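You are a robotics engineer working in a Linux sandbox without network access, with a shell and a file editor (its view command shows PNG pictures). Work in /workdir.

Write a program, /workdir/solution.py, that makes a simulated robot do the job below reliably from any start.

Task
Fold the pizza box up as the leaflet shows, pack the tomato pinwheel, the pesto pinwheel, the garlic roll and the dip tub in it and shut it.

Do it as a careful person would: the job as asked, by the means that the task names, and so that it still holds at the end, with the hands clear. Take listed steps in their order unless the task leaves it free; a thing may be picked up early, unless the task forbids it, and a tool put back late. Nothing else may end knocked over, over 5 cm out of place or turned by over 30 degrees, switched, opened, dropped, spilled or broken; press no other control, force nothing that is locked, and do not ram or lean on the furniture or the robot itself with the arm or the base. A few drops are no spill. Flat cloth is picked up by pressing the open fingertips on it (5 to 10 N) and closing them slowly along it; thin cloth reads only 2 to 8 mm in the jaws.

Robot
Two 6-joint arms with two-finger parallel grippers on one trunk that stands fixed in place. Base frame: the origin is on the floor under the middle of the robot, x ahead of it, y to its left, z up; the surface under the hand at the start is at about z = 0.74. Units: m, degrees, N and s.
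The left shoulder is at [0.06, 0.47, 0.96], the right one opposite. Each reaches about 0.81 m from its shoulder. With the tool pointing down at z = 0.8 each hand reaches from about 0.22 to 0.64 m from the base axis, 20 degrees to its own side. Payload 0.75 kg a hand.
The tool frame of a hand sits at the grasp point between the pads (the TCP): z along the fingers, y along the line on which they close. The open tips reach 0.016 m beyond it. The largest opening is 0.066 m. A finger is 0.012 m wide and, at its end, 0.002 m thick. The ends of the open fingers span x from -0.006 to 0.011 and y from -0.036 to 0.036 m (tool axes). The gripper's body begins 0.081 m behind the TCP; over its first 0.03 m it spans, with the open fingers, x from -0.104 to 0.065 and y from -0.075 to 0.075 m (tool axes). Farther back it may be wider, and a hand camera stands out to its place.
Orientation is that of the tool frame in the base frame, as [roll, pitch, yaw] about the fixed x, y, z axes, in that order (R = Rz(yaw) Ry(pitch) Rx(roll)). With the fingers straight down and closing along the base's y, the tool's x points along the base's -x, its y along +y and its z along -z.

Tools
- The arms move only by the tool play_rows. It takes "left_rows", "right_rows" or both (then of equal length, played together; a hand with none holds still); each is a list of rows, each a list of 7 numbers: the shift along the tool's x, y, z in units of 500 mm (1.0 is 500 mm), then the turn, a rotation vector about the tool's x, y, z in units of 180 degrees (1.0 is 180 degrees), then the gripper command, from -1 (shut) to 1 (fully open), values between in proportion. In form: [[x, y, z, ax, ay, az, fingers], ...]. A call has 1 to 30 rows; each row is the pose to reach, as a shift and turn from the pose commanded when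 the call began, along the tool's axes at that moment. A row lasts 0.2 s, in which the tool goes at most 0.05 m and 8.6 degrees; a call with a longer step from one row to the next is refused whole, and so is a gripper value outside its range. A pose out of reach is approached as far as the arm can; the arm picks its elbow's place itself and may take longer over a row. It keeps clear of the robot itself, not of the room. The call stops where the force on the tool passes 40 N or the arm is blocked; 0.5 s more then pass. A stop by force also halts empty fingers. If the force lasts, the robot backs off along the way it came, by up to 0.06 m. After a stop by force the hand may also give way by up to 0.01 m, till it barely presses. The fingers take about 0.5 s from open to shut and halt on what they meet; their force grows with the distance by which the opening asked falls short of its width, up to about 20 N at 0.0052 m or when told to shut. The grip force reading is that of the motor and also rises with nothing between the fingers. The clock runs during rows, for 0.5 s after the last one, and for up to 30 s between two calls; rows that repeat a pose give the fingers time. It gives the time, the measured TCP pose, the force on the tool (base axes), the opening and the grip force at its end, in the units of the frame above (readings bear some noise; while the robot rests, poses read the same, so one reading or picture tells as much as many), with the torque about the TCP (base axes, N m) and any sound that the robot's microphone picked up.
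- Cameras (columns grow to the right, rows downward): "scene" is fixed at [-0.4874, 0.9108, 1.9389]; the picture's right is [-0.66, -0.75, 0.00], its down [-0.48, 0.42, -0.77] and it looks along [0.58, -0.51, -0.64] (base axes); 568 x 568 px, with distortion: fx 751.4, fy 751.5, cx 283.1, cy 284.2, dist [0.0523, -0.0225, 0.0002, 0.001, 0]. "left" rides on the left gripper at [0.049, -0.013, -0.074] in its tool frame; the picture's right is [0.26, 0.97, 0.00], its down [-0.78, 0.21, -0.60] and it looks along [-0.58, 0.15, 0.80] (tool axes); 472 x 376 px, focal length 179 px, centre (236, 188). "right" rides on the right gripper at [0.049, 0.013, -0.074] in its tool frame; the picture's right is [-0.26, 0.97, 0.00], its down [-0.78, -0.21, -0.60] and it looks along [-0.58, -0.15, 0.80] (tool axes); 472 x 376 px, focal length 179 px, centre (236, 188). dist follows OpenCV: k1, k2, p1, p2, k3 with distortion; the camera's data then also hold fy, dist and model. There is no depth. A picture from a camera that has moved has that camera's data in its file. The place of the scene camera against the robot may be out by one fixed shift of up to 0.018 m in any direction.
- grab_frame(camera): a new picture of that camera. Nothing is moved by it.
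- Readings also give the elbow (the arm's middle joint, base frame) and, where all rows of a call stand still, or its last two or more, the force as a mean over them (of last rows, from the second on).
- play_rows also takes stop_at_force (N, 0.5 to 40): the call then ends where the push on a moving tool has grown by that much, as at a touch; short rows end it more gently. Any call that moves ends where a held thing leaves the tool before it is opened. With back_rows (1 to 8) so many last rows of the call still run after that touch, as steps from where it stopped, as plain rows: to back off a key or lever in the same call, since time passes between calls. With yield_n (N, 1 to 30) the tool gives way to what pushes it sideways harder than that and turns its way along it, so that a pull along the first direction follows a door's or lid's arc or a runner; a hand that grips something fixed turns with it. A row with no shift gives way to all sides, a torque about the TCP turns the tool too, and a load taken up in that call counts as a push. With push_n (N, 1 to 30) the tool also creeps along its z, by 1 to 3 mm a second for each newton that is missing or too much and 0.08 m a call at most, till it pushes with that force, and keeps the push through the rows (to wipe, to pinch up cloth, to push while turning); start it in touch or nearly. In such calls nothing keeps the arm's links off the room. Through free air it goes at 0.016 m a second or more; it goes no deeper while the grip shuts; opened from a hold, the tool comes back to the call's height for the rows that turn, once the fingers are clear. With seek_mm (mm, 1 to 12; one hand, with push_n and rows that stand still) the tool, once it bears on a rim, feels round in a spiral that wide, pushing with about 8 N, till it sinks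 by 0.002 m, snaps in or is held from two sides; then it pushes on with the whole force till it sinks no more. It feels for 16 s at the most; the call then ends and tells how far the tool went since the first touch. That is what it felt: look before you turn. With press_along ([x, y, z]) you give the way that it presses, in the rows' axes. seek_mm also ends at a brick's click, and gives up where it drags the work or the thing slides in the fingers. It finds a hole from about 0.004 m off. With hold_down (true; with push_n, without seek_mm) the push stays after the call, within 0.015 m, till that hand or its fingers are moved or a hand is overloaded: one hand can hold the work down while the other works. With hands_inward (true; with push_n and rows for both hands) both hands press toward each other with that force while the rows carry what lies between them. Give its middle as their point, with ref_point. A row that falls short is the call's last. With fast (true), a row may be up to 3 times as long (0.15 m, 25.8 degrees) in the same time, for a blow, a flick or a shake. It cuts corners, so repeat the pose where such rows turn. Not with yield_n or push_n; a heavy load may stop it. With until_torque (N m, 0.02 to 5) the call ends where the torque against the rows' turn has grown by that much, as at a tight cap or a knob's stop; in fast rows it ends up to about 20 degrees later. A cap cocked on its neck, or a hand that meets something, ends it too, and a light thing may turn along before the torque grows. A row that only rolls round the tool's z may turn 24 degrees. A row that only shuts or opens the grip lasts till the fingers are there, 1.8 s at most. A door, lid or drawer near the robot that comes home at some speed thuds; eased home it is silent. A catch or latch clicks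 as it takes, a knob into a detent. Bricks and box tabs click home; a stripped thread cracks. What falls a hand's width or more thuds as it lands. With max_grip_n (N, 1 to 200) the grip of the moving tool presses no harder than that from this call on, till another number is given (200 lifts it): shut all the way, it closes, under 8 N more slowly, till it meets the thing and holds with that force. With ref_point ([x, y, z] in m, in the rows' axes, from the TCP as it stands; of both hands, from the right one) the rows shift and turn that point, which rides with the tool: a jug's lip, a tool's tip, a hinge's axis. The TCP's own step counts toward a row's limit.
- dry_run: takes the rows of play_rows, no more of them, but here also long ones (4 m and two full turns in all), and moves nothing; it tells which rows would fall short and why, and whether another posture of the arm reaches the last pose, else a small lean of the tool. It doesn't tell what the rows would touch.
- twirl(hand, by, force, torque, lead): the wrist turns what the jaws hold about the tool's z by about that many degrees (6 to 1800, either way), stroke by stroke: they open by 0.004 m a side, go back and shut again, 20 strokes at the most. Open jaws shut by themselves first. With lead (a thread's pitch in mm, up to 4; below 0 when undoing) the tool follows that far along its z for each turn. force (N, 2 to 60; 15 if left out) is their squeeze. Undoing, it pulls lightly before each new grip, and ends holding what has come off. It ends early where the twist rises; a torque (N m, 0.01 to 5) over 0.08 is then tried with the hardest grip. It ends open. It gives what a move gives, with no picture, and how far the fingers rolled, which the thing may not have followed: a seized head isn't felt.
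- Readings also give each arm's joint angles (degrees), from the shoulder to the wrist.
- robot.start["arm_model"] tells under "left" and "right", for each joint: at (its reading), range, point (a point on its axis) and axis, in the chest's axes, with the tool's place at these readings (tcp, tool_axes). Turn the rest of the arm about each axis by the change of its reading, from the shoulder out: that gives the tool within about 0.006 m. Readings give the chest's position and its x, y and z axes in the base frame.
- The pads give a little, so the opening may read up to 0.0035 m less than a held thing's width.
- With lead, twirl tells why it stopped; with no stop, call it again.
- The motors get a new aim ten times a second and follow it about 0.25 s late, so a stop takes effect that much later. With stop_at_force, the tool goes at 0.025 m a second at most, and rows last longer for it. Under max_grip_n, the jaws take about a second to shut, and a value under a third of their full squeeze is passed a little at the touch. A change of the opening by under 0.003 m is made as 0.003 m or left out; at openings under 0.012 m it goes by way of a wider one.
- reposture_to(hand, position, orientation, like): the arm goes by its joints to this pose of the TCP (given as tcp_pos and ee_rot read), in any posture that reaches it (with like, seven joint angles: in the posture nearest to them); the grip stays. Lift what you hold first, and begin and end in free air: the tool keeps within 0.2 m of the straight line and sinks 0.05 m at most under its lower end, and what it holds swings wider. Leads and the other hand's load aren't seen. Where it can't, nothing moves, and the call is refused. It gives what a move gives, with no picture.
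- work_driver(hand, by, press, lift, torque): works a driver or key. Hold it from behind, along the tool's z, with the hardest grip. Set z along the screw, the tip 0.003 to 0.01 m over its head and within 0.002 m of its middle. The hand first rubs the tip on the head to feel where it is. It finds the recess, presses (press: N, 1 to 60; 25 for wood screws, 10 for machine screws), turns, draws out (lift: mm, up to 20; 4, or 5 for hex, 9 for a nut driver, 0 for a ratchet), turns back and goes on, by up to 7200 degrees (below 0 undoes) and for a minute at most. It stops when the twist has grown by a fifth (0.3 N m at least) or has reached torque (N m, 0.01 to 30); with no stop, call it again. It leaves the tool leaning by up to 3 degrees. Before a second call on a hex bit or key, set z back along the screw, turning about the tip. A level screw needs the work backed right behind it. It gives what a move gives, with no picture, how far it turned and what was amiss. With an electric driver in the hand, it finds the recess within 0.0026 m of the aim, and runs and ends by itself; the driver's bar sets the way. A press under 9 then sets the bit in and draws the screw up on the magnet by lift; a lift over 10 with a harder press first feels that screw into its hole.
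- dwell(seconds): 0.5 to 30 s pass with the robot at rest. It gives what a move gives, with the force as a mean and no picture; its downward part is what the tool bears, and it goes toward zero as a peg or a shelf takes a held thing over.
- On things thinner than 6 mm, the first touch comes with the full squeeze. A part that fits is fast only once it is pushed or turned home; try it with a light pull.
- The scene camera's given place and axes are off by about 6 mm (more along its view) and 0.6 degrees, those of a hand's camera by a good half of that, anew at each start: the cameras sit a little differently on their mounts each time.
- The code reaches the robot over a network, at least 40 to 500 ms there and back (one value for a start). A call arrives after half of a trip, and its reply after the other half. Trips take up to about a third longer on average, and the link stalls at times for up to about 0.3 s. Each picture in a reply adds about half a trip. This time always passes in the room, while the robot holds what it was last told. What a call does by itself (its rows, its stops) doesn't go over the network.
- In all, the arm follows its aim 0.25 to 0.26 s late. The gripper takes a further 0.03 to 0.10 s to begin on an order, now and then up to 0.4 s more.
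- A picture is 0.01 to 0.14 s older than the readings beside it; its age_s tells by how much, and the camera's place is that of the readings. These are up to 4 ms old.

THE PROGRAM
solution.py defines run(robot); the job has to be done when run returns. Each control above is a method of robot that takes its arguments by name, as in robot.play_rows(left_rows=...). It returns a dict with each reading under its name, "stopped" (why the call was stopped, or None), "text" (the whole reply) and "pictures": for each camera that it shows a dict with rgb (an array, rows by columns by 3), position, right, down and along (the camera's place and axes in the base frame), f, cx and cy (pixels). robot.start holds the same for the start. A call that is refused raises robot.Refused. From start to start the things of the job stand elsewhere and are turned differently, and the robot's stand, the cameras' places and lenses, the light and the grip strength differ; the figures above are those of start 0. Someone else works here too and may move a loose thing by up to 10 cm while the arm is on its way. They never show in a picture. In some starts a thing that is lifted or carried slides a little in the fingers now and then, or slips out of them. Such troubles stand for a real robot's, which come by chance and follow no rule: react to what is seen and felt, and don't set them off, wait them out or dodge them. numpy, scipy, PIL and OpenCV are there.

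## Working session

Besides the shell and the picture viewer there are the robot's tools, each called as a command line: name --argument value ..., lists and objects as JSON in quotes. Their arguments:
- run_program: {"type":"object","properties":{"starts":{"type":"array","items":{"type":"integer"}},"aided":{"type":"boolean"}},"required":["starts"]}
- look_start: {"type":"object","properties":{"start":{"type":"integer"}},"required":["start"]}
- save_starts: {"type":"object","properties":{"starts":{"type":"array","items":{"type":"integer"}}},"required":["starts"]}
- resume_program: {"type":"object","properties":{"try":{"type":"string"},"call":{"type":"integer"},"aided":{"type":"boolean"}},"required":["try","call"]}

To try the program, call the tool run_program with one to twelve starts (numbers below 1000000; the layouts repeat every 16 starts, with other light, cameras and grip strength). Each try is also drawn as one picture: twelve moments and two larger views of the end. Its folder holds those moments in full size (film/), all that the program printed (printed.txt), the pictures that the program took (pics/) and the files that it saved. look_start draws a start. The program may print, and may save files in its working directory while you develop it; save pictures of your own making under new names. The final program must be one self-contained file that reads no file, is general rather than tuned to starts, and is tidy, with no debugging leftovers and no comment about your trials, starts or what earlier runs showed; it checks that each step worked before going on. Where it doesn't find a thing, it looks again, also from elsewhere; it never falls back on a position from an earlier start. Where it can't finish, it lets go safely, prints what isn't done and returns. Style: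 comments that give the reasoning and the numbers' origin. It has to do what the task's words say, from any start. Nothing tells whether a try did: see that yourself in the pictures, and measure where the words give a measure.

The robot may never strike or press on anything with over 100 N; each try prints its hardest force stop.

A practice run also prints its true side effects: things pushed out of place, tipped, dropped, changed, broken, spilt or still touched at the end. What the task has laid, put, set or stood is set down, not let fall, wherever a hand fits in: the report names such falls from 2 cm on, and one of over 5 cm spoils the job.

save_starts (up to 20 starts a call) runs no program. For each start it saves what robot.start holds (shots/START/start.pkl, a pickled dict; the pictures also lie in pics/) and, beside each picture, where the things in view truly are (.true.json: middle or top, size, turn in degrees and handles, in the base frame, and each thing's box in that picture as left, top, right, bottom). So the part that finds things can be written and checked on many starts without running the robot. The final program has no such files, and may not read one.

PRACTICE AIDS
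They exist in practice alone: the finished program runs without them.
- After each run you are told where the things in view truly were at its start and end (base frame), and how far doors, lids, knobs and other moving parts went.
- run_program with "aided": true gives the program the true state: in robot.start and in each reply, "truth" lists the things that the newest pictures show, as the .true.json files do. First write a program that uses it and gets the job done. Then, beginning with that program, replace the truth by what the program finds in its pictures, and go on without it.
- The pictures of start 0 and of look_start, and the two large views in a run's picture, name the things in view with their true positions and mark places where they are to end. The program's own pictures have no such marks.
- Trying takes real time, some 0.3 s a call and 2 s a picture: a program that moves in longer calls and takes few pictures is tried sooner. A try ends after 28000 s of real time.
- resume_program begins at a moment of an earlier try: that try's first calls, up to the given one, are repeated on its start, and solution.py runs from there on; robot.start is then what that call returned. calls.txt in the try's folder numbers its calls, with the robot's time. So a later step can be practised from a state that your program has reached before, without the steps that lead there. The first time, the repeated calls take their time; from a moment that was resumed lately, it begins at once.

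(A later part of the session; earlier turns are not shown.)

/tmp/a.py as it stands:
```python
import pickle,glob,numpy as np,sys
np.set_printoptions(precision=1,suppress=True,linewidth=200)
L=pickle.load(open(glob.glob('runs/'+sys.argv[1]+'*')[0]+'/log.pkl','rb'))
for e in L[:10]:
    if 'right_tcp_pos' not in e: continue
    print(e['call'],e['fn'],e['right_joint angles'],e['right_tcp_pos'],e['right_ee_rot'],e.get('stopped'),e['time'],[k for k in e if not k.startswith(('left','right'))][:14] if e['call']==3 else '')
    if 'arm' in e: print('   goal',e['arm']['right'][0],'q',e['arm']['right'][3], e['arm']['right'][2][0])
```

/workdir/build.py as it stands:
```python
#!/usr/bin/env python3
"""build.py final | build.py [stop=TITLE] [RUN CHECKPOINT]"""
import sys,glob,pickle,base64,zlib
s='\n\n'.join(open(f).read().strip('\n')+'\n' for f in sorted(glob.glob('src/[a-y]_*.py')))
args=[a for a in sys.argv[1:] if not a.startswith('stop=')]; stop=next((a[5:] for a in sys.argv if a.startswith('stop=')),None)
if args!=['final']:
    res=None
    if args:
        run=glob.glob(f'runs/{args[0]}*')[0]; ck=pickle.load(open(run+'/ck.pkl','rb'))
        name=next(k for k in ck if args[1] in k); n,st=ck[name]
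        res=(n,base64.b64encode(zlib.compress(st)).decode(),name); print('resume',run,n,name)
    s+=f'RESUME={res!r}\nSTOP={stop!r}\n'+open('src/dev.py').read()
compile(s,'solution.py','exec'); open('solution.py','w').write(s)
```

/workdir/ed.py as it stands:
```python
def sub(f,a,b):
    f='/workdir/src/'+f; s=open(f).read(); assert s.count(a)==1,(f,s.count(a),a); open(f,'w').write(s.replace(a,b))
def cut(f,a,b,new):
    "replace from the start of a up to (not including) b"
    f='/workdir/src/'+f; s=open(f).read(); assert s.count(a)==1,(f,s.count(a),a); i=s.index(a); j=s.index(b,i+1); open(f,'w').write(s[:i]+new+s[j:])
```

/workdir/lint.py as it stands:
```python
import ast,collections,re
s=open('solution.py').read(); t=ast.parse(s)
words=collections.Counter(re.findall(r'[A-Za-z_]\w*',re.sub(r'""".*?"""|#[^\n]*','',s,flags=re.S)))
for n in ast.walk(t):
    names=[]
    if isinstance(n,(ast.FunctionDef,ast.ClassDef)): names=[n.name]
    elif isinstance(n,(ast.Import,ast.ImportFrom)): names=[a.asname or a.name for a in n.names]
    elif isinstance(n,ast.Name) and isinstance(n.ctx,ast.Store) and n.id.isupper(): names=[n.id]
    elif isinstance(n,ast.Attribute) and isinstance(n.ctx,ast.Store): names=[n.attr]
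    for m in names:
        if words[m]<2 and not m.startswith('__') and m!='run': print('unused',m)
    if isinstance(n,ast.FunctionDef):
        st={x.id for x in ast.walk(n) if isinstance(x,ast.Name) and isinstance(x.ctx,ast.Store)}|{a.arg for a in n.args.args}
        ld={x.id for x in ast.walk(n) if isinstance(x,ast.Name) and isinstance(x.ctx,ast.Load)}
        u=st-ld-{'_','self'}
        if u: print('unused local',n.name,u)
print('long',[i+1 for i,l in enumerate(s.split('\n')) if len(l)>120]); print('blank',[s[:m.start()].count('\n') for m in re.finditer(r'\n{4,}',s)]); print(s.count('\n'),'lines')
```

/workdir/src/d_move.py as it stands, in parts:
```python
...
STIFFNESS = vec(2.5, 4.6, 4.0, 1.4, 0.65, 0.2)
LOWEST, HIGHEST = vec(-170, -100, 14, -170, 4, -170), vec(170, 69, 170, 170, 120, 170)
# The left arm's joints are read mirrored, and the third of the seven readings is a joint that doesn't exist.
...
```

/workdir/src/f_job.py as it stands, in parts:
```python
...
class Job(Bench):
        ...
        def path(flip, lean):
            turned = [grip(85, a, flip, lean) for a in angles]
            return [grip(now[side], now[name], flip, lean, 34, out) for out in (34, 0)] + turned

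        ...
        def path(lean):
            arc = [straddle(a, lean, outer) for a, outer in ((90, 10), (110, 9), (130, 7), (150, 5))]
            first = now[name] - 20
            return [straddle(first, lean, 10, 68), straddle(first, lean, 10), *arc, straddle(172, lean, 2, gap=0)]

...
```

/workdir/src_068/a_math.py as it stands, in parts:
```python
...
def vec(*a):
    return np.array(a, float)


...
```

run_program --starts '[1103]' --aided true

```text
start 1103: the program ran to its end; ended at 93 s after 47 calls; force stops 0; side effects: none; picture: runs/082_start1103/film.png
truly, at the start (base frame, m): pizza box middle [0.462, -0.059, 0.741], turned 172.0 degrees; tomato pinwheel middle [0.397, 0.281, 0.764], turned -74.0 degrees; pizza box inside top [0.461, -0.06, 0.743], turned 172.0 degrees; pesto pinwheel middle [0.471, 0.328, 0.764], turned 56.0 degrees; garlic roll middle [0.513, 0.251, 0.767], turned -104.0 degrees; dip tub middle [0.585, 0.299, 0.767], turned -104.0 degrees; serving board middle [0.49, 0.29, 0.746], turned -104.0 degrees; pizza box right side middle [0.356, -0.044, 0.741], turned to 0.0 degrees (shut 90.0, open 0.0); pizza box right front ear middle [0.371, 0.067, 0.741], turned to -0.0 degrees (shut 90.0, open 0.0); pizza box right back ear middle [0.341, -0.155, 0.741], turned to 0.0 degrees (shut 90.0, open 0.0); pizza box front wall middle [0.476, 0.052, 0.741], turned to -0.0 degrees (shut 90.0, open 0.0); pizza box wall top middle [0.48, 0.08, 0.741], turned to -0.0 degrees (shut 90.0, open 0.0); pizza box inner wall middle [0.484, 0.108, 0.741], turned to 0.0 degrees (shut 90.0, open 0.0); pizza box back wall middle [0.447, -0.169, 0.741], turned to -0.0 degrees (shut 90.0, open 0.0); pizza box right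 lid wing middle [0.337, -0.265, 0.741], turned to 0.0 degrees (shut 90.0, open 0.0); pizza box left side middle [0.567, -0.073, 0.741], turned to 0.0 degrees (shut 90.0, open 0.0)
truly, at the end (base frame, m): pizza box middle [0.462, -0.059, 0.741], turned 172.0 degrees; tomato pinwheel middle [0.397, 0.281, 0.764], turned -74.0 degrees; pizza box inside top [0.461, -0.06, 0.743], turned 172.0 degrees; pesto pinwheel middle [0.471, 0.328, 0.764], turned 56.0 degrees; garlic roll middle [0.513, 0.251, 0.767], turned -104.0 degrees; dip tub middle [0.585, 0.299, 0.767], turned -104.0 degrees; pizza box lid flap middle [0.419, -0.376, 0.741], turned to 0.0 degrees (shut 90.0, open 0.0); pizza box right lid wing middle [0.337, -0.265, 0.741], turned to 0.0 degrees (shut 90.0, open 0.0); pizza box lid middle [0.433, -0.275, 0.741], turned to 0.0 degrees (shut 90.0, open 0.0); serving board middle [0.49, 0.29, 0.746], turned -104.0 degrees; pizza box left lid wing middle [0.528, -0.291, 0.741], turned to 0.0 degrees (shut 90.0, open 0.0); pizza box right back ear middle [0.341, -0.155, 0.741], turned to 0.0 degrees (shut 90.0, open 0.0); pizza box back wall middle [0.447, -0.169, 0.741], turned to -0.0 degrees (shut 90.0, open 0.0); pizza box left back ear middle [0.552, -0.183, 0.741], turned to 0.0 degrees (shut 90.0, open 0.0); pizza box inner wall middle [0.484, 0.108, 0.741], turned to 0.0 degrees (shut 90.0, open 0.0); pizza box right front ear middle [0.371, 0.067, 0.741], turned to -0.0 degrees (shut 90.0, open 0.0)
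truly, parts that move: pizza box right side turns from 90 (shut) to 0 (open) degrees: 0 at the start, 0 to 0 on the way, 0 at the end; pizza box right front ear turns from 90 (shut) to 0 (open) degrees: -0 at the start, -0 to -0 on the way, -0 at the end; pizza box right back ear turns from 90 (shut) to 0 (open) degrees: 0 at the start, 0 to 0 on the way, 0 at the end; pizza box front wall turns from 90 (shut) to 0 (open) degrees: -0 at the start, -0 to -0 on the way, -0 at the end; pizza box wall top turns from 90 (shut) to 0 (open) degrees: -0 at the start, -0 to -0 on the way, -0 at the end; pizza box inner wall turns from 90 (shut) to 0 (open) degrees: 0 at the start, 0 to 0 on the way, 0 at the end; pizza box back wall turns from 90 (shut) to 0 (open) degrees: -0 at the start, -0 to -0 on the way, -0 at the end; pizza box right lid wing turns from 90 (shut) to 0 (open) degrees: 0 at the start, 0 to 0 on the way, 0 at the end
```

```bash
cd /workdir && python3 /tmp/a.py 082; head -20 runs/082*/log.txt
```

```text
1 reposture_to [63.9, 50.4, 0.0, 10.7, 0.0, 120.8, 63.9] [0.291, 0.0015, 1.051] [-178.3, -0.8, -180.0] None 0.8 
   goal [ 63.9  50.   11.    0.1 120.7  63.9] q [ 63.9  50.   11.    0.1 120.7  63.9] [ 289.3   -1.1 1069.1]
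2 play_rows [63.9, 50.4, 0.0, 10.7, 0.0, 120.8, 63.9] [0.291, 0.0015, 1.0509] [-178.3, -0.8, -180.0] None 1.5 
   goal [ 63.9  50.   11.    0.1 120.7  63.9] q [ 63.9  50.4  10.7   0.  120.8  63.9] [ 289.3   -1.1 1069.1]
3 reposture_to [15.0, -20.1, 0.0, 123.2, -1.0, 67.0, 5.3] [0.3305, -0.4005, 0.9974] [180.0, 10.0, -170.0] None 4.5 ['stopped', 'time', 'chest position', 'chest axes', 'truth', 'fn', 'call', 'pictures', 'x', 'arm']
   goal [ 15.2 -20.2 123.6  -1.   66.7   5.5] q [ 63.9  50.4  10.7   0.  120.8  63.9] [ 329.8 -401.4 1002.8]
4 play_rows [14.9, -20.2, 0.0, 123.4, -1.0, 67.0, 5.1] [0.33, -0.4014, 0.9968] [180.0, 9.9, -170.0] None 5.2 
   goal [ 15.  -20.2 123.3  -0.9  66.9   5.3] q [ 15.  -20.2 123.3  -0.9  66.9   5.3] [ 330.6 -401.8 1004. ]
5 play_rows [14.9, -20.2, 0.0, 123.4, -0.9, 67.0, 5.1] [0.33, -0.4014, 0.997] [180.0, 10.0, -170.0] None 6.8 
   goal [ 15.  -20.2 123.3  -0.9  66.9   5.3] q [ 14.9 -20.2 123.4  -0.9  66.9   5.1] [ 330.6 -401.8 1004. ]
6 play_rows [14.9, -20.2, 0.0, 123.4, -0.9, 67.0, 5.1] [0.3299, -0.4013, 0.997] [180.0, 10.0, -170.0] None 7.6 
   goal [ 15.2 -20.2 123.6  -1.   66.7   5.5] q [ 14.9 -20.3 123.4  -0.9  66.9   5.1] [ 329.4 -399.7 1002.8]
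8 play_rows [14.9, -20.3, 0.0, 123.5, -0.9, 66.9, 5.1] [0.3294, -0.4011, 0.9967] [180.0, 9.9, -170.0] None 11.2 
   goal [ 15.2 -20.2 123.6  -1.   66.7   5.5] q [ 14.9 -20.3 123.5  -0.9  66.9   5.2] [ 329.4 -399.7 1002.8]
9 play_rows [44.9, 15.4, 0.0, 82.1, 0.2, 77.4, 0.0] [0.38, -0.1503, 0.9954] [179.8, 5.1, -135.2] None 14.6 
   goal [45.  15.7 81.5  0.  77.8  0. ] q [ 15.  -20.3 123.5  -0.9  66.9   5.2] [ 381.4 -145.8 1002.4]
[1] anchor<withdraw pizza=[462,-59,741,-8] tomat=[397,281,764,0] pesto=[471,328,764,0] garli=[513,251,767,0] dipt=[585,299,767,0] 
[2] withdraw<find_blank l1 w=66.0 F=3  
[3] anchor<withdraw  
[4] withdraw<find_blank r1 w=66.0 F=4  
[5] park<withdraw l5 w=66.0 F=8  
[6] park<withdraw r1 w=66.0 F=7  
[8] find_blank<find_blank l14 w=66.0 F=9  
[9] find_blank<find_blank r14 w=66.0 F=10  
[12] park<find_blank l13 w=66.0 F=8  
[13] find_blank<find_blank r6 w=66.0 F=11  
[15] find_blank<find_blank r4 w=66.0 F=12  
[17] find_blank<find_blank r16 w=66.0 F=11  
[19] find_blank<find_blank r29 w=66.0 F=12  
[21] find_blank<find_blank r10 w=66.0 F=11  
[23] find_blank<find_blank r17 w=66.0 F=9  
[25] find_blank<find_blank r18 w=66.0 F=10  
[27] find_blank<find_blank r17 w=66.0 F=11  
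[29] park<find_blank r22 w=66.0 F=7  
[30] find_blank<find_blank l18 w=66.0 F=9  
[32] find_blank<find_blank l3 w=66.0 F=11  
```

```bash
cd /workdir && python3 - <<'E'
import sys; sys.path.insert(0,'/workdir')
from ed import *
sub('d_move.py','vec(-170, -100, 14, -170, 4, -170)','vec(-170, -100, 22, -170, 4, -170)')
E
for d in runs/06[0-9]* runs/078*; do n=$(grep -c . $d/calls.txt); p=$(grep -v 'folded, packed' $d/printed.txt | cut -c1-110 | tr '\n' '|'); [ -n "$p" ] && echo "$d $n $p"; done | cut -c1-330; ls -d runs/06[0-9]* runs/078* | wc -l
```

```text
runs/061_start42 411 [368] shutting the lid: the back doesn't rise|
runs/062_start49 388 [307] the flap: the flap stands at 43 degrees only|[333] the flap: the flap stands at 43 degrees only|[359] the flap: the flap stands at 44 degrees only|[384] the flap: the flap stands at 41 degrees only|[388] Not done: the flap, packing the tomato pinwheel, packing the pesto pinwheel, packing the garlic rol
runs/063_start52 415 [322] packing the pesto pinwheel: stopped in row 6 (left hand): the held thing left the tool; the commanded po|
runs/064_start53 392 [305] packing the tomato pinwheel: emulated slip|[334] packing the tomato pinwheel: the tomato pinwheel doesn't keep still|[361] packing the tomato pinwheel: the tomato pinwheel doesn't keep still|[388] packing the tomato pinwheel: the tomato pinwheel doesn't keep still|[392] Not done: packing the tomato pin
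runs/065_start53 462 [306] packing the tomato pinwheel: emulated slip|[343] packing the pesto pinwheel: stopped in row 10 (left hand): the held thing left the tool; the commanded p|[375] packing the garlic roll: emulated slip|[408] packing the garlic roll: the garlic roll is not to be seen|[440] packing the dip tub: emulated sli
runs/067_start61 495 [52] the far side: the box has been moved|[96] the near side: the box has been moved|[132] the near back ear: the left arm can't reach [547. -30. 813.]|[171] the near front ear: the right arm can't reach [575. -34. 814.]|[252] floating the lid: the box has been moved|[280] the near wing: the box has been mov
runs/068_start1002 423 locking the front wall: stopped (left hand): the held thing left the tool; the commanded pose is now the measu|
runs/068_start1007 496 the far wing: the far wing stands at 2 degrees only|the far wing: the far wing stands at 3 degrees only|the far wing: the far wing stands at 4 degrees only|
runs/068_start1009 426 packing the pesto pinwheel: the fingers have missed the pesto pinwheel|
runs/069_start1009 431 [332] packing the pesto pinwheel: stopped in row 7 (left hand): the held thing left the tool; the commanded po|
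runs/078_start1103 9 [9] Not done: finding the blank, the far side, the near side, the near back ear, the far back ear, the near fr|
runs/078_start1106 265 [201] locking the front wall: the front wall has sprung back|[221] locking the front wall: the front wall has sprung back|[241] locking the front wall: the front wall has sprung back|[261] locking the front wall: the front wall has sprung back|[265] Not done: locking the front wall, floating the lid, the n
46
```

```bash
cd /workdir && python3 build.py final && python3 lint.py
```

```text
long []
blank []
1796 lines
```

run_program --starts '[1200,1201,1202,1203,1204,1205,1206,1207,1208,1209,1210,1211]'

```text
start 1200: the program ran to its end; ended at 815 s after 413 calls; force stops 0; side effects: none; picture: runs/083_start1200/film.png
truly, at the start (base frame, m): pizza box middle [0.477, -0.007, 0.741], turned -158.0 degrees; tomato pinwheel middle [0.357, 0.265, 0.764], turned -60.0 degrees; pizza box inside top [0.478, -0.008, 0.743], turned -158.0 degrees; pesto pinwheel middle [0.417, 0.329, 0.764], turned 70.0 degrees; garlic roll middle [0.477, 0.265, 0.767], turned -90.0 degrees; dip tub middle [0.535, 0.33, 0.767], turned -90.0 degrees; pizza box right front ear middle [0.336, 0.057, 0.741], turned to -0.0 degrees (shut 90.0, open 0.0); pizza box right side middle [0.379, -0.047, 0.741], turned to 0.0 degrees (shut 90.0, open 0.0); serving board middle [0.445, 0.297, 0.746], turned -90.0 degrees; pizza box front wall middle [0.435, 0.097, 0.741], turned to -0.0 degrees (shut 90.0, open 0.0); pizza box wall top middle [0.424, 0.123, 0.741], turned to -0.0 degrees (shut 90.0, open 0.0); pizza box right back ear middle [0.421, -0.15, 0.741], turned to 0.0 degrees (shut 90.0, open 0.0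); pizza box inner wall middle [0.414, 0.149, 0.741], turned to 0.0 degrees (shut 90.0, open 0.0); pizza box back wall middle [0.52, -0.11, 0.741], turned to -0.0 degrees (shut 90.0, open 0.0); pizza box left front ear middle [0.534, 0.138, 0.741], turned to -0.0 degrees (shut 90.0, open 0.0); pizza box left side middle [0.576, 0.033, 0.741], turned to 0.0 degrees (shut 90.0, open 0.0)
truly, at the end (base frame, m): pizza box middle [0.394, -0.025, 0.741], turned -176.0 degrees; pizza box inside top [0.394, -0.026, 0.743], turned -176.0 degrees; serving board middle [0.445, 0.297, 0.746], turned -90.0 degrees; pizza box right back ear middle [0.346, -0.111, 0.767], turned to 90.9 degrees (shut 90.0, open 0.0); pizza box back wall middle [0.4, -0.112, 0.767], turned to 87.7 degrees (shut 90.0, open 0.0); pizza box wall top middle [0.388, 0.059, 0.792], turned to 88.2 degrees (shut 90.0, open 0.0); pizza box front wall middle [0.387, 0.062, 0.767], turned to 89.4 degrees (shut 90.0, open 0.0); pizza box inner wall middle [0.388, 0.055, 0.767], turned to 91.0 degrees (shut 90.0, open 0.0); pizza box lid middle [0.394, -0.032, 0.79], turned to 93.1 degrees (shut 90.0, open 0.0); pizza box right lid wing middle [0.319, -0.034, 0.771], turned to 96.6 degrees (shut 90.0, open 0.0); pizza box right side middle [0.312, -0.031, 0.767], turned to 89.4 degrees (shut 90.0, open 0.0)
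truly, parts that move: pizza box right front ear turns from 90 (shut) to 0 (open) degrees: -0 at the start, -16.8 to 155.8 on the way, 89.6 at the end; pizza box right side turns from 90 (shut) to 0 (open) degrees: 0 at the start, -4.6 to 142.7 on the way, 89.4 at the end; pizza box front wall turns from 90 (shut) to 0 (open) degrees: -0 at the start, -0 to 91 on the way, 89.4 at the end; pizza box wall top turns from 90 (shut) to 0 (open) degrees: -0 at the start, -0 to 97.3 on the way, 88.2 at the end; pizza box right back ear turns from 90 (shut) to 0 (open) degrees: 0 at the start, -16.7 to 172 on the way, 90.9 at the end; pizza box inner wall turns from 90 (shut) to 0 (open) degrees: 0 at the start, 0 to 109 on the way, 91 at the end; pizza box back wall turns from 90 (shut) to 0 (open) degrees: -0 at the start, -1.3 to 90.6 on the way, 87.7 at the end; pizza box left front ear turns from 90 (shut) to 0 (open) degrees: -0 at the start, -11.4 to 144.7 on the way, 89.6 at the end
The box is folded, packed and shut.

start 1201: the program ran to its end; ended at 865 s after 413 calls; force stops 0; side effects: none; picture: runs/083_start1201/film.png
truly, at the start (base frame, m): pizza box middle [0.445, -0.038, 0.741], turned 170.0 degrees; tomato pinwheel middle [0.37, 0.253, 0.764], turned -40.0 degrees; pizza box inside top [0.445, -0.04, 0.743], turned 170.0 degrees; pesto pinwheel middle [0.404, 0.334, 0.764], turned 90.0 degrees; garlic roll middle [0.483, 0.295, 0.767], turned -70.0 degrees; dip tub middle [0.515, 0.375, 0.767], turned -70.0 degrees; pizza box right side middle [0.341, -0.019, 0.741], turned to 0.0 degrees (shut 90.0, open 0.0); serving board middle [0.442, 0.314, 0.746], turned -70.0 degrees; pizza box right front ear middle [0.361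, 0.092, 0.741], turned to -0.0 degrees (shut 90.0, open 0.0); pizza box front wall middle [0.466, 0.072, 0.741], turned to -0.0 degrees (shut 90.0, open 0.0); pizza box right back ear middle [0.321, -0.128, 0.741], turned to 0.0 degrees (shut 90.0, open 0.0); pizza box wall top middle [0.471, 0.1, 0.741], turned to -0.0 degrees (shut 90.0, open 0.0); pizza box inner wall middle [0.476, 0.127, 0.741], turned to 0.0 degrees (shut 90.0, open 0.0); pizza box back wall middle [0.425, -0.148, 0.741], turned to -0.0 degrees (shut 90.0, open 0.0); pizza box left side middle [0.55, -0.058, 0.741], turned to 0.0 degrees (shut 90.0, open 0.0); pizza box left front ear middle [0.571, 0.053, 0.741], turned to -0.0 degrees (shut 90.0, open 0.0)
truly, at the end (base frame, m): pizza box middle [0.398, -0.025, 0.741], turned -176.0 degrees; pizza box inside top [0.398, -0.027, 0.743], turned -176.0 degrees; serving board middle [0.442, 0.314, 0.746], turned -70.0 degrees; pizza box right back ear middle [0.351, -0.111, 0.767], turned to 92.7 degrees (shut 90.0, open 0.0); pizza box back wall middle [0.405, -0.112, 0.767], turned to 87.8 degrees (shut 90.0, open 0.0); pizza box wall top middle [0.392, 0.058, 0.792], turned to 88.9 degrees (shut 90.0, open 0.0); pizza box front wall middle [0.392, 0.062, 0.767], turned to 89.4 degrees (shut 90.0, open 0.0); pizza box inner wall middle [0.392, 0.054, 0.767], turned to 90.2 degrees (shut 90.0, open 0.0); pizza box lid flap middle [0.393, 0.05, 0.771], turned to 87.6 degrees (shut 90.0, open 0.0); pizza box lid middle [0.399, -0.032, 0.792], turned to 92.1 degrees (shut 90.0, open 0.0); pizza box right lid wing middle [0.324, -0.034, 0.772], turned to 97.0 degrees (shut 90.0, open 0.0); pizza box right side middle [0.317, -0.031, 0.767],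 turned to 89.5 degrees (shut 90.0, open 0.0)
truly, parts that move: pizza box right side turns from 90 (shut) to 0 (open) degrees: 0 at the start, -5.1 to 142.9 on the way, 89.5 at the end; pizza box right front ear turns from 90 (shut) to 0 (open) degrees: -0 at the start, -17.3 to 156.4 on the way, 89.6 at the end; pizza box front wall turns from 90 (shut) to 0 (open) degrees: -0 at the start, -0 to 91.2 on the way, 89.4 at the end; pizza box right back ear turns from 90 (shut) to 0 (open) degrees: 0 at the start, -17.3 to 172 on the way, 92.7 at the end; pizza box wall top turns from 90 (shut) to 0 (open) degrees: -0 at the start, -0 to 98 on the way, 88.9 at the end; pizza box inner wall turns from 90 (shut) to 0 (open) degrees: 0 at the start, 0 to 108.8 on the way, 90.2 at the end; pizza box back wall turns from 90 (shut) to 0 (open) degrees: -0 at the start, -0.8 to 90.6 on the way, 87.8 at the end; pizza box left side turns from 90 (shut) to 0 (open) degrees: 0 at the start, 0 to 139.5 on the way, 89.5 at the end
The box is folded, packed and shut.

start 1202: the program ran to its end; ended at 779 s after 397 calls; force stops 0; side effects: none; picture: runs/083_start1202/film.png
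truly, at the start (base frame, m): pizza box middle [0.409, -0.041, 0.741], turned -171.0 degrees; tomato pinwheel middle [0.348, 0.283, 0.764], turned -73.0 degrees; pizza box inside top [0.409, -0.042, 0.743], turned -171.0 degrees; pesto pinwheel middle [0.42, 0.333, 0.764], turned 57.0 degrees; garlic roll middle [0.465, 0.257, 0.767], turned -103.0 degrees; dip tub middle [0.536, 0.307, 0.767], turned -103.0 degrees; serving board middle [0.441, 0.295, 0.746], turned -103.0 degrees; pizza box right side middle [0.303, -0.058, 0.741], turned to 0.0 degrees (shut 90.0, open 0.0); pizza box front wall middle [0.391, 0.07, 0.741], turned to -0.0 degrees (shut 90.0, open 0.0); pizza box right front ear middle [0.286, 0.053, 0.741], turned to -0.0 degrees (shut 90.0, open 0.0); pizza box wall top middle [0.386, 0.098, 0.741], turned to -0.0 degrees (shut 90.0, open 0.0); pizza box inner wall middle [0.382, 0.125, 0.741], turned to 0.0 degrees (shut 90.0, open 0.0); pizza box right back ear middle [0.321, -0.167, 0.741], turned to 0.0 degrees (shut 90.0, open 0.0); pizza box back wall middle [0.426, -0.151, 0.741], turned to -0.0 degrees (shut 90.0, open 0.0); pizza box left side middle [0.514, -0.024, 0.741], turned to 0.0 degrees (shut 90.0, open 0.0); pizza box left front ear middle [0.496, 0.087, 0.741], turned to -0.0 degrees (shut 90.0, open 0.0)
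truly, at the end (base frame, m): pizza box middle [0.387, -0.027, 0.741], turned -175.0 degrees; pizza box inside top [0.387, -0.029, 0.743], turned -175.0 degrees; serving board middle [0.441, 0.295, 0.746], turned -103.0 degrees; pizza box right back ear middle [0.34, -0.114, 0.767], turned to 91.5 degrees (shut 90.0, open 0.0); pizza box back wall middle [0.394, -0.114, 0.767], turned to 87.7 degrees (shut 90.0, open 0.0); pizza box wall top middle [0.38, 0.056, 0.792], turned to 90.2 degrees (shut 90.0, open 0.0); pizza box front wall middle [0.38, 0.059, 0.767], turned to 89.4 degrees (shut 90.0, open 0.0); pizza box lid middle [0.388, -0.034, 0.791], turned to 92.7 degrees (shut 90.0, open 0.0); pizza box lid flap middle [0.381, 0.048, 0.77], turned to 87.1 degrees (shut 90.0, open 0.0); pizza box right lid wing middle [0.313, -0.037, 0.772], turned to 96.0 degrees (shut 90.0, open 0.0); pizza box right side middle [0.305, -0.034, 0.767], turned to 89.4 degrees (shut 90.0, open 0.0)
truly, parts that move: pizza box right side turns from 90 (shut) to 0 (open) degrees: 0 at the start, -1.7 to 143.3 on the way, 89.4 at the end; pizza box front wall turns from 90 (shut) to 0 (open) degrees: -0 at the start, -0 to 91 on the way, 89.4 at the end; pizza box right front ear turns from 90 (shut) to 0 (open) degrees: -0 at the start, -19.1 to 146.2 on the way, 89.6 at the end; pizza box wall top turns from 90 (shut) to 0 (open) degrees: -0 at the start, -0.1 to 97.9 on the way, 90.2 at the end; pizza box inner wall turns from 90 (shut) to 0 (open) degrees: 0 at the start, 0 to 110.4 on the way, 89 at the end; pizza box right back ear turns from 90 (shut) to 0 (open) degrees: 0 at the start, -19 to 172 on the way, 91.5 at the end; pizza box back wall turns from 90 (shut) to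 0 (open) degrees: -0 at the start, -0.7 to 90.6 on the way, 87.7 at the end; pizza box left side turns from 90 (shut) to 0 (open) degrees: 0 at the start, 0 to 139 on the way, 89.4 at the end
The box is folded, packed and shut.

start 1203: the program ran to its end; ended at 830 s after 414 calls; force stops 0; side effects: none; picture: runs/083_start1203/film.png
truly, at the start (base frame, m): pizza box middle [0.412, -0.002, 0.741], turned 151.0 degrees; tomato pinwheel middle [0.387, 0.252, 0.764], turned -62.0 degrees; pizza box inside top [0.411, -0.003, 0.743], turned 151.0 degrees; pesto pinwheel middle [0.449, 0.314, 0.764], turned 68.0 degrees; garlic roll middle [0.507, 0.248, 0.767], turned -92.0 degrees; dip tub middle [0.567, 0.31, 0.767], turned -92.0 degrees; pizza box right side middle [0.319, 0.051, 0.741], turned to -0.0 degrees (shut 90.0, open 0.0); pizza box right back ear middle [0.265, -0.047, 0.741], turned to 0.0 degrees (shut 90.0, open 0.0); pizza box back wall middle [0.357, -0.099, 0.741], turned to -0.0 degrees (shut 90.0, open 0.0); pizza box front wall middle [0.467, 0.096, 0.741], turned to -0.0 degrees (shut 90.0, open 0.0); pizza box right front ear middle [0.374, 0.149, 0.741], turned to -0.0 degrees (shut 90.0, open 0.0); pizza box left side middle [0.505, -0.054, 0.741], turned to -0.0 degrees (shut 90.0, open 0.0); pizza box wall top middle [0.48, 0.121, 0.741], turned to -0.0 degrees (shut 90.0, open 0.0); pizza box left back ear middle [0.45, -0.151, 0.741], turned to 0.0 degrees (shut 90.0, open 0.0); pizza box inner wall middle [0.494, 0.145, 0.741], turned to -0.0 degrees (shut 90.0, open 0.0); pizza box lid middle [0.305, -0.192, 0.741], turned to -0.0 degrees (shut 90.0, open 0.0)
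truly, at the end (base frame, m): pizza box middle [0.396, -0.026, 0.741], turned -175.0 degrees; pizza box inside top [0.396, -0.028, 0.743], turned -175.0 degrees; serving board middle [0.476, 0.281, 0.746], turned -92.0 degrees; pizza box right back ear middle [0.349, -0.112, 0.767], turned to 91.8 degrees (shut 90.0, open 0.0); pizza box back wall middle [0.403, -0.113, 0.767], turned to 87.7 degrees (shut 90.0, open 0.0); pizza box wall top middle [0.389, 0.057, 0.792], turned to 89.7 degrees (shut 90.0, open 0.0); pizza box front wall middle [0.389, 0.061, 0.767], turned to 89.4 degrees (shut 90.0, open 0.0); pizza box lid flap middle [0.39, 0.049, 0.773], turned to 88.0 degrees (shut 90.0, open 0.0); pizza box lid middle [0.396, -0.033, 0.793], turned to 91.6 degrees (shut 90.0, open 0.0); pizza box right lid wing middle [0.322, -0.035, 0.773], turned to 96.7 degrees (shut 90.0, open 0.0); pizza box right side middle [0.314, -0.032, 0.767], turned to 89.4 degrees (shut 90.0, open 0.0)
truly, parts that move: pizza box right side turns from 90 (shut) to 0 (open) degrees: -0 at the start, -3.9 to 144.4 on the way, 89.4 at the end; pizza box right back ear turns from 90 (shut) to 0 (open) degrees: 0 at the start, -21.6 to 172 on the way, 91.8 at the end; pizza box back wall turns from 90 (shut) to 0 (open) degrees: -0 at the start, -0.8 to 90.6 on the way, 87.7 at the end; pizza box front wall turns from 90 (shut) to 0 (open) degrees: -0 at the start, -0 to 90.9 on the way, 89.4 at the end; pizza box right front ear turns from 90 (shut) to 0 (open) degrees: -0 at the start, -21.7 to 155.7 on the way, 89.6 at the end; pizza box left side turns from 90 (shut) to 0 (open) degrees: -0 at the start, -0 to 139.2 on the way, 89.4 at the end; pizza box wall top turns from 90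 (shut) to 0 (open) degrees: -0 at the start, -0 to 97.7 on the way, 89.7 at the end; pizza box left back ear turns from 90 (shut) to 0 (open) degrees: 0 at the start, -9.4 to 172 on the way, 92.9 at the end
The box is folded, packed and shut.

start 1204: the program ran to its end; ended at 846 s after 410 calls; force stops 0; side effects: none; picture: runs/083_start1204/film.png
truly, at the start (base frame, m): pizza box middle [0.476, -0.06, 0.741], turned -162.0 degrees; tomato pinwheel middle [0.427, 0.258, 0.764], turned -46.0 degrees; pizza box inside top [0.477, -0.062, 0.743], turned -162.0 degrees; pesto pinwheel middle [0.47, 0.335, 0.764], turned 84.0 degrees; garlic roll middle [0.543, 0.287, 0.767], turned -76.0 degrees; dip tub middle [0.584, 0.363, 0.767], turned -76.0 degrees; pizza box right side middle [0.375, -0.094, 0.741], turned to 0.0 degrees (shut 90.0, open 0.0); pizza box right front ear middle [0.34, 0.013, 0.741], turned to -0.0 degrees (shut 90.0, open 0.0); pizza box front wall middle [0.441, 0.046, 0.741], turned to -0.0 degrees (shut 90.0, open 0.0); pizza box right back ear middle [0.409, -0.199, 0.741], turned to 0.0 degrees (shut 90.0, open 0.0); pizza box wall top middle [0.432, 0.073, 0.741], turned to -0.0 degrees (shut 90.0, open 0.0); pizza box inner wall middle [0.424, 0.099, 0.741], turned to 0.0 degrees (shut 90.0, open 0.0); pizza box back wall middle [0.511, -0.167, 0.741], turned to -0.0 degrees (shut 90.0, open 0.0); serving board middle [0.505, 0.31, 0.746], turned -76.0 degrees; pizza box left side middle [0.577, -0.027, 0.741], turned to 0.0 degrees (shut 90.0, open 0.0); pizza box left front ear middle [0.542, 0.08, 0.741], turned to -0.0 degrees (shut 90.0, open 0.0)
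truly, at the end (base frame, m): pizza box middle [0.393, -0.03, 0.741], turned -176.0 degrees; pizza box inside top [0.393, -0.032, 0.743], turned -176.0 degrees; serving board middle [0.505, 0.31, 0.746], turned -76.0 degrees; pizza box right back ear middle [0.345, -0.117, 0.767], turned to 90.2 degrees (shut 90.0, open 0.0); pizza box back wall middle [0.399, -0.118, 0.767], turned to 87.6 degrees (shut 90.0, open 0.0); pizza box wall top middle [0.388, 0.053, 0.792], turned to 90.4 degrees (shut 90.0, open 0.0); pizza box front wall middle [0.388, 0.056, 0.767], turned to 89.4 degrees (shut 90.0, open 0.0); pizza box lid flap middle [0.388, 0.045, 0.77], turned to 87.0 degrees (shut 90.0, open 0.0); pizza box lid middle [0.393, -0.037, 0.791], turned to 92.7 degrees (shut 90.0, open 0.0); pizza box right lid wing middle [0.319, -0.039, 0.772], turned to 97.0 degrees (shut 90.0, open 0.0); pizza box right side middle [0.311, -0.035, 0.767], turned to 89.3 degrees (shut 90.0, open 0.0)
truly, parts that move: pizza box right side turns from 90 (shut) to 0 (open) degrees: 0 at the start, -1.7 to 143.8 on the way, 89.3 at the end; pizza box right front ear turns from 90 (shut) to 0 (open) degrees: -0 at the start, -20.1 to 156.1 on the way, 89.6 at the end; pizza box front wall turns from 90 (shut) to 0 (open) degrees: -0 at the start, -0 to 90.9 on the way, 89.4 at the end; pizza box right back ear turns from 90 (shut) to 0 (open) degrees: 0 at the start, -20 to 172 on the way, 90.2 at the end; pizza box wall top turns from 90 (shut) to 0 (open) degrees: -0 at the start, -0 to 97.7 on the way, 90.4 at the end; pizza box inner wall turns from 90 (shut) to 0 (open) degrees: 0 at the start, 0 to 108.2 on the way, 88.8 at the end; pizza box back wall turns from 90 (shut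) to 0 (open) degrees: -0 at the start, -0.7 to 90.6 on the way, 87.6 at the end; pizza box left side turns from 90 (shut) to 0 (open) degrees: 0 at the start, 0 to 138.5 on the way, 89.3 at the end
The box is folded, packed and shut.

start 1205: the program ran to its end; ended at 812 s after 402 calls; force stops 0; side effects: none; picture: runs/083_start1205/film.png
truly, at the start (base frame, m): pizza box middle [0.449, -0.02, 0.741], turned -170.0 degrees; tomato pinwheel middle [0.366, 0.259, 0.764], turned -57.0 degrees; pizza box inside top [0.449, -0.022, 0.743], turned -170.0 degrees; pesto pinwheel middle [0.423, 0.325, 0.764], turned 73.0 degrees; garlic roll middle [0.486, 0.264, 0.767], turned -87.0 degrees; dip tub middle [0.541, 0.331, 0.767], turned -87.0 degrees; pizza box right side middle [0.344, -0.039, 0.741], turned to 0.0 degrees (shut 90.0, open 0.0); pizza box right front ear middle [0.324, 0.071, 0.741], turned to -0.0 degrees (shut 90.0, open 0.0); pizza box right back ear middle [0.364, -0.149, 0.741], turned to 0.0 degrees (shut 90.0, open 0.0); pizza box front wall middle [0.429, 0.09, 0.741], turned to -0.0 degrees (shut 90.0, open 0.0); pizza box wall top middle [0.424, 0.118, 0.741], turned to -0.0 degrees (shut 90.0, open 0.0); serving board middle [0.453, 0.295, 0.746], turned -87.0 degrees; pizza box inner wall middle [0.419, 0.145, 0.741], turned to 0.0 degrees (shut 90.0, open 0.0); pizza box back wall middle [0.469, -0.13, 0.741], turned to -0.0 degrees (shut 90.0, open 0.0); pizza box left side middle [0.554, -0.001, 0.741], turned to 0.0 degrees (shut 90.0, open 0.0); pizza box right lid wing middle [0.393, -0.255, 0.741], turned to 0.0 degrees (shut 90.0, open 0.0)
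truly, at the end (base frame, m): pizza box middle [0.392, -0.028, 0.741], turned -176.0 degrees; pizza box inside top [0.392, -0.03, 0.743], turned -176.0 degrees; serving board middle [0.453, 0.295, 0.746], turned -87.0 degrees; pizza box right back ear middle [0.344, -0.115, 0.767], turned to 91.3 degrees (shut 90.0, open 0.0); pizza box back wall middle [0.398, -0.116, 0.767], turned to 87.6 degrees (shut 90.0, open 0.0); pizza box wall top middle [0.386, 0.055, 0.792], turned to 88.7 degrees (shut 90.0, open 0.0); pizza box front wall middle [0.386, 0.058, 0.767], turned to 89.4 degrees (shut 90.0, open 0.0); pizza box lid flap middle [0.386, 0.047, 0.774], turned to 88.1 degrees (shut 90.0, open 0.0); pizza box lid middle [0.392, -0.036, 0.793], turned to 91.4 degrees (shut 90.0, open 0.0); pizza box right lid wing middle [0.317, -0.037, 0.774], turned to 96.4 degrees (shut 90.0, open 0.0); pizza box right side middle [0.31, -0.034, 0.767], turned to 89.4 degrees (shut 90.0, open 0.0)
truly, parts that move: pizza box right side turns from 90 (shut) to 0 (open) degrees: 0 at the start, -8.6 to 143.6 on the way, 89.4 at the end; pizza box right front ear turns from 90 (shut) to 0 (open) degrees: -0 at the start, -18.9 to 156.3 on the way, 89.6 at the end; pizza box right back ear turns from 90 (shut) to 0 (open) degrees: 0 at the start, -18.9 to 172 on the way, 91.3 at the end; pizza box front wall turns from 90 (shut) to 0 (open) degrees: -0 at the start, -0 to 91.1 on the way, 89.4 at the end; pizza box wall top turns from 90 (shut) to 0 (open) degrees: -0 at the start, -0 to 97.5 on the way, 88.7 at the end; pizza box inner wall turns from 90 (shut) to 0 (open) degrees: 0 at the start, 0 to 110.7 on the way, 90.5 at the end; pizza box back wall turns from 90 (shut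) to 0 (open) degrees: -0 at the start, -2.5 to 90.6 on the way, 87.6 at the end; pizza box left side turns from 90 (shut) to 0 (open) degrees: 0 at the start, 0 to 139.8 on the way, 89.4 at the end
The box is folded, packed and shut.

start 1206: the program ran to its end; ended at 820 s after 412 calls; force stops 0; side effects: none; picture: runs/083_start1206/film.png
truly, at the start (base frame, m): pizza box middle [0.475, -0.066, 0.741], turned -164.0 degrees; tomato pinwheel middle [0.419, 0.239, 0.764], turned -63.0 degrees; pizza box inside top [0.476, -0.068, 0.743], turned -164.0 degrees; pesto pinwheel middle [0.482, 0.299, 0.764], turned 67.0 degrees; garlic roll middle [0.539, 0.232, 0.767], turned -93.0 degrees; dip tub middle [0.6, 0.293, 0.767], turned -93.0 degrees; serving board middle [0.508, 0.266, 0.746], turned -93.0 degrees; pizza box right side middle [0.373, -0.096, 0.741], turned to 0.0 degrees (shut 90.0, open 0.0); pizza box right front ear middle [0.341, 0.012, 0.741], turned to -0.0 degrees (shut 90.0, open 0.0); pizza box inner wall middle [0.428, 0.095, 0.741], turned to 0.0 degrees (shut 90.0, open 0.0); pizza box right back ear middle [0.404, -0.203, 0.741], turned to 0.0 degrees (shut 90.0, open 0.0); pizza box front wall middle [0.444, 0.041, 0.741], turned to -0.0 degrees (shut 90.0, open 0.0); pizza box wall top middle [0.436, 0.069, 0.741], turned to -0.0 degrees (shut 90.0, open 0.0); pizza box back wall middle [0.506, -0.173, 0.741], turned to -0.0 degrees (shut 90.0, open 0.0); pizza box left front ear middle [0.546, 0.072, 0.741], turned to -0.0 degrees (shut 90.0, open 0.0); pizza box right lid wing middle [0.444, -0.306, 0.741], turned to 0.0 degrees (shut 90.0, open 0.0)
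truly, at the end (base frame, m): pizza box middle [0.399, -0.027, 0.741], turned -175.0 degrees; pizza box inside top [0.4, -0.029, 0.743], turned -175.0 degrees; serving board middle [0.508, 0.266, 0.746], turned -93.0 degrees; pizza box right back ear middle [0.353, -0.114, 0.767], turned to 91.3 degrees (shut 90.0, open 0.0); pizza box back wall middle [0.407, -0.114, 0.767], turned to 87.6 degrees (shut 90.0, open 0.0); pizza box wall top middle [0.393, 0.056, 0.792], turned to 89.8 degrees (shut 90.0, open 0.0); pizza box front wall middle [0.392, 0.06, 0.767], turned to 89.4 degrees (shut 90.0, open 0.0); pizza box lid flap middle [0.393, 0.048, 0.773], turned to 87.9 degrees (shut 90.0, open 0.0); pizza box lid middle [0.4, -0.034, 0.793], turned to 91.6 degrees (shut 90.0, open 0.0); pizza box right lid wing middle [0.325, -0.037, 0.773], turned to 96.8 degrees (shut 90.0, open 0.0); pizza box right side middle [0.318, -0.034, 0.767], turned to 89.4 degrees (shut 90.0, open 0.0)
truly, parts that move: pizza box right side turns from 90 (shut) to 0 (open) degrees: 0 at the start, -1.8 to 141.8 on the way, 89.4 at the end; pizza box right front ear turns from 90 (shut) to 0 (open) degrees: -0 at the start, -14.9 to 156.6 on the way, 89.6 at the end; pizza box inner wall turns from 90 (shut) to 0 (open) degrees: 0 at the start, 0 to 110.8 on the way, 89.3 at the end; pizza box right back ear turns from 90 (shut) to 0 (open) degrees: 0 at the start, -14.9 to 172 on the way, 91.3 at the end; pizza box front wall turns from 90 (shut) to 0 (open) degrees: -0 at the start, -0 to 91 on the way, 89.4 at the end; pizza box wall top turns from 90 (shut) to 0 (open) degrees: -0 at the start, -0 to 98.2 on the way, 89.8 at the end; pizza box back wall turns from 90 (shut) to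 0 (open) degrees: -0 at the start, -0.7 to 90.6 on the way, 87.6 at the end; pizza box left front ear turns from 90 (shut) to 0 (open) degrees: -0 at the start, -7 to 151.8 on the way, 89.6 at the end
The box is folded, packed and shut.

start 1207: the program ran to its end; ended at 812 s after 409 calls; force stops 0; side effects: none; picture: runs/083_start1207/film.png
truly, at the start (base frame, m): pizza box middle [0.43, -0.008, 0.741], turned 141.0 degrees; tomato pinwheel middle [0.336, 0.286, 0.764], turned -58.0 degrees; pizza box inside top [0.429, -0.01, 0.743], turned 141.0 degrees; pesto pinwheel middle [0.394, 0.352, 0.764], turned 72.0 degrees; garlic roll middle [0.456, 0.29, 0.767], turned -88.0 degrees; dip tub middle [0.512, 0.356, 0.767], turned -88.0 degrees; serving board middle [0.423, 0.321, 0.746], turned -88.0 degrees; pizza box right back ear middle [0.277, -0.027, 0.741], turned to 0.0 degrees (shut 90.0, open 0.0); pizza box right side middle [0.348, 0.059, 0.741], turned to 0.0 degrees (shut 90.0, open 0.0); pizza box back wall middle [0.359, -0.095, 0.741], turned to -0.0 degrees (shut 90.0, open 0.0); pizza box right lid wing middle [0.215, -0.119, 0.741], turned to 0.0 degrees (shut 90.0, open 0.0); pizza box right front ear middle [0.419, 0.146, 0.741], turned to -0.0 degrees (shut 90.0, open 0.0); pizza box lid middle [0.292, -0.177, 0.741], turned to -0.0 degrees (shut 90.0, open 0.0); pizza box left back ear middle [0.442, -0.162, 0.741], turned to 0.0 degrees (shut 90.0, open 0.0); pizza box front wall middle [0.501, 0.078, 0.741], turned to -0.0 degrees (shut 90.0, open 0.0); pizza box left side middle [0.513, -0.076, 0.741], turned to -0.0 degrees (shut 90.0, open 0.0)
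truly, at the end (base frame, m): pizza box middle [0.391, -0.023, 0.741], turned -176.0 degrees; pizza box inside top [0.391, -0.025, 0.743], turned -176.0 degrees; serving board middle [0.423, 0.321, 0.746], turned -88.0 degrees; pizza box right back ear middle [0.343, -0.11, 0.767], turned to 89.8 degrees (shut 90.0, open 0.0); pizza box back wall middle [0.397, -0.11, 0.767], turned to 87.7 degrees (shut 90.0, open 0.0); pizza box wall top middle [0.385, 0.06, 0.792], turned to 90.3 degrees (shut 90.0, open 0.0); pizza box front wall middle [0.385, 0.064, 0.767], turned to 89.4 degrees (shut 90.0, open 0.0); pizza box lid flap middle [0.385, 0.052, 0.769], turned to 86.8 degrees (shut 90.0, open 0.0); pizza box lid middle [0.391, -0.03, 0.791], turned to 92.9 degrees (shut 90.0, open 0.0); pizza box right lid wing middle [0.316, -0.032, 0.771], turned to 96.0 degrees (shut 90.0, open 0.0); pizza box right side middle [0.309, -0.029, 0.767], turned to 89.4 degrees (shut 90.0, open 0.0)
truly, parts that move: pizza box right back ear turns from 90 (shut) to 0 (open) degrees: 0 at the start, -21.1 to 172 on the way, 89.8 at the end; pizza box right side turns from 90 (shut) to 0 (open) degrees: 0 at the start, -5 to 144.3 on the way, 89.4 at the end; pizza box back wall turns from 90 (shut) to 0 (open) degrees: -0 at the start, -0.7 to 90.6 on the way, 87.7 at the end; pizza box right lid wing turns from 90 (shut) to 0 (open) degrees: 0 at the start, 0 to 172 on the way, 96 at the end; pizza box right front ear turns from 90 (shut) to 0 (open) degrees: -0 at the start, -21.2 to 154.6 on the way, 89.6 at the end; pizza box lid turns from 90 (shut) to 0 (open) degrees: -0 at the start, -2 to 92.9 on the way, 92.9 at the end; pizza box left back ear turns from 90 (shut)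 to 0 (open) degrees: 0 at the start, -15.2 to 172 on the way, 93 at the end; pizza box front wall turns from 90 (shut) to 0 (open) degrees: -0 at the start, -0 to 90.8 on the way, 89.4 at the end
The box is folded, packed and shut.

start 1208: the program ran to its end; ended at 1026 s after 421 calls; force stops 0; side effects: none; picture: runs/083_start1208/film.png
truly, at the start (base frame, m): pizza box middle [0.45, -0.045, 0.741], turned 150.0 degrees; tomato pinwheel middle [0.393, 0.277, 0.764], turned -64.0 degrees; pizza box inside top [0.449, -0.047, 0.743], turned 150.0 degrees; pesto pinwheel middle [0.457, 0.337, 0.764], turned 66.0 degrees; garlic roll middle [0.513, 0.269, 0.767], turned -94.0 degrees; dip tub middle [0.575, 0.329, 0.767], turned -94.0 degrees; serving board middle [0.483, 0.303, 0.746], turned -94.0 degrees; pizza box right back ear middle [0.302, -0.087, 0.741], turned to 0.0 degrees (shut 90.0, open 0.0); pizza box right side middle [0.358, 0.009, 0.741], turned to 0.0 degrees (shut 90.0, open 0.0); pizza box back wall middle [0.393, -0.142, 0.741], turned to -0.0 degrees (shut 90.0, open 0.0); pizza box right lid wing middle [0.255, -0.187, 0.741], turned to 0.0 degrees (shut 90.0, open 0.0); pizza box right front ear middle [0.415, 0.106, 0.741], turned to -0.0 degrees (shut 90.0, open 0.0); pizza box lid middle [0.34, -0.233, 0.741], turned to 0.0 degrees (shut 90.0, open 0.0); pizza box front wall middle [0.507, 0.051, 0.741], turned to -0.0 degrees (shut 90.0, open 0.0); pizza box inner wall middle [0.535, 0.1, 0.741], turned to -0.0 degrees (shut 90.0, open 0.0); pizza box wall top middle [0.521, 0.076, 0.741], turned to -0.0 degrees (shut 90.0, open 0.0)
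truly, at the end (base frame, m): pizza box middle [0.392, -0.017, 0.741], turned -175.0 degrees; pizza box inside top [0.392, -0.018, 0.743], turned -175.0 degrees; serving board middle [0.483, 0.303, 0.746], turned -94.0 degrees; pizza box right back ear middle [0.345, -0.103, 0.767], turned to 91.8 degrees (shut 90.0, open 0.0); pizza box back wall middle [0.399, -0.104, 0.767], turned to 87.7 degrees (shut 90.0, open 0.0); pizza box wall top middle [0.385, 0.067, 0.792], turned to 90.5 degrees (shut 90.0, open 0.0); pizza box front wall middle [0.385, 0.07, 0.767], turned to 89.4 degrees (shut 90.0, open 0.0); pizza box lid flap middle [0.386, 0.058, 0.772], turned to 87.6 degrees (shut 90.0, open 0.0); pizza box lid middle [0.393, -0.024, 0.792], turned to 92.1 degrees (shut 90.0, open 0.0); pizza box right lid wing middle [0.319, -0.026, 0.773], turned to 98.9 degrees (shut 90.0, open 0.0); pizza box right side middle [0.311, -0.023, 0.767], turned to 89.6 degrees (shut 90.0, open 0.0)
truly, parts that move: pizza box right back ear turns from 90 (shut) to 0 (open) degrees: 0 at the start, -18.4 to 172 on the way, 91.8 at the end; pizza box right side turns from 90 (shut) to 0 (open) degrees: 0 at the start, -1.7 to 143.4 on the way, 89.6 at the end; pizza box back wall turns from 90 (shut) to 0 (open) degrees: -0 at the start, -0.5 to 90.7 on the way, 87.7 at the end; pizza box right lid wing turns from 90 (shut) to 0 (open) degrees: 0 at the start, 0 to 172 on the way, 98.9 at the end; pizza box right front ear turns from 90 (shut) to 0 (open) degrees: -0 at the start, -18.4 to 157.1 on the way, 89.6 at the end; pizza box lid turns from 90 (shut) to 0 (open) degrees: 0 at the start, -2.9 to 92.1 on the way, 92.1 at the end; pizza box front wall turns from 90 (shut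) to 0 (open) degrees: -0 at the start, -0 to 90.7 on the way, 89.4 at the end; pizza box inner wall turns from 90 (shut) to 0 (open) degrees: -0 at the start, -0 to 108.8 on the way, 88.7 at the end
The box is folded, packed and shut.

start 1209: the program ran to its end; ended at 1053 s after 506 calls; force stops 0; side effects: none; picture: runs/083_start1209/film.png
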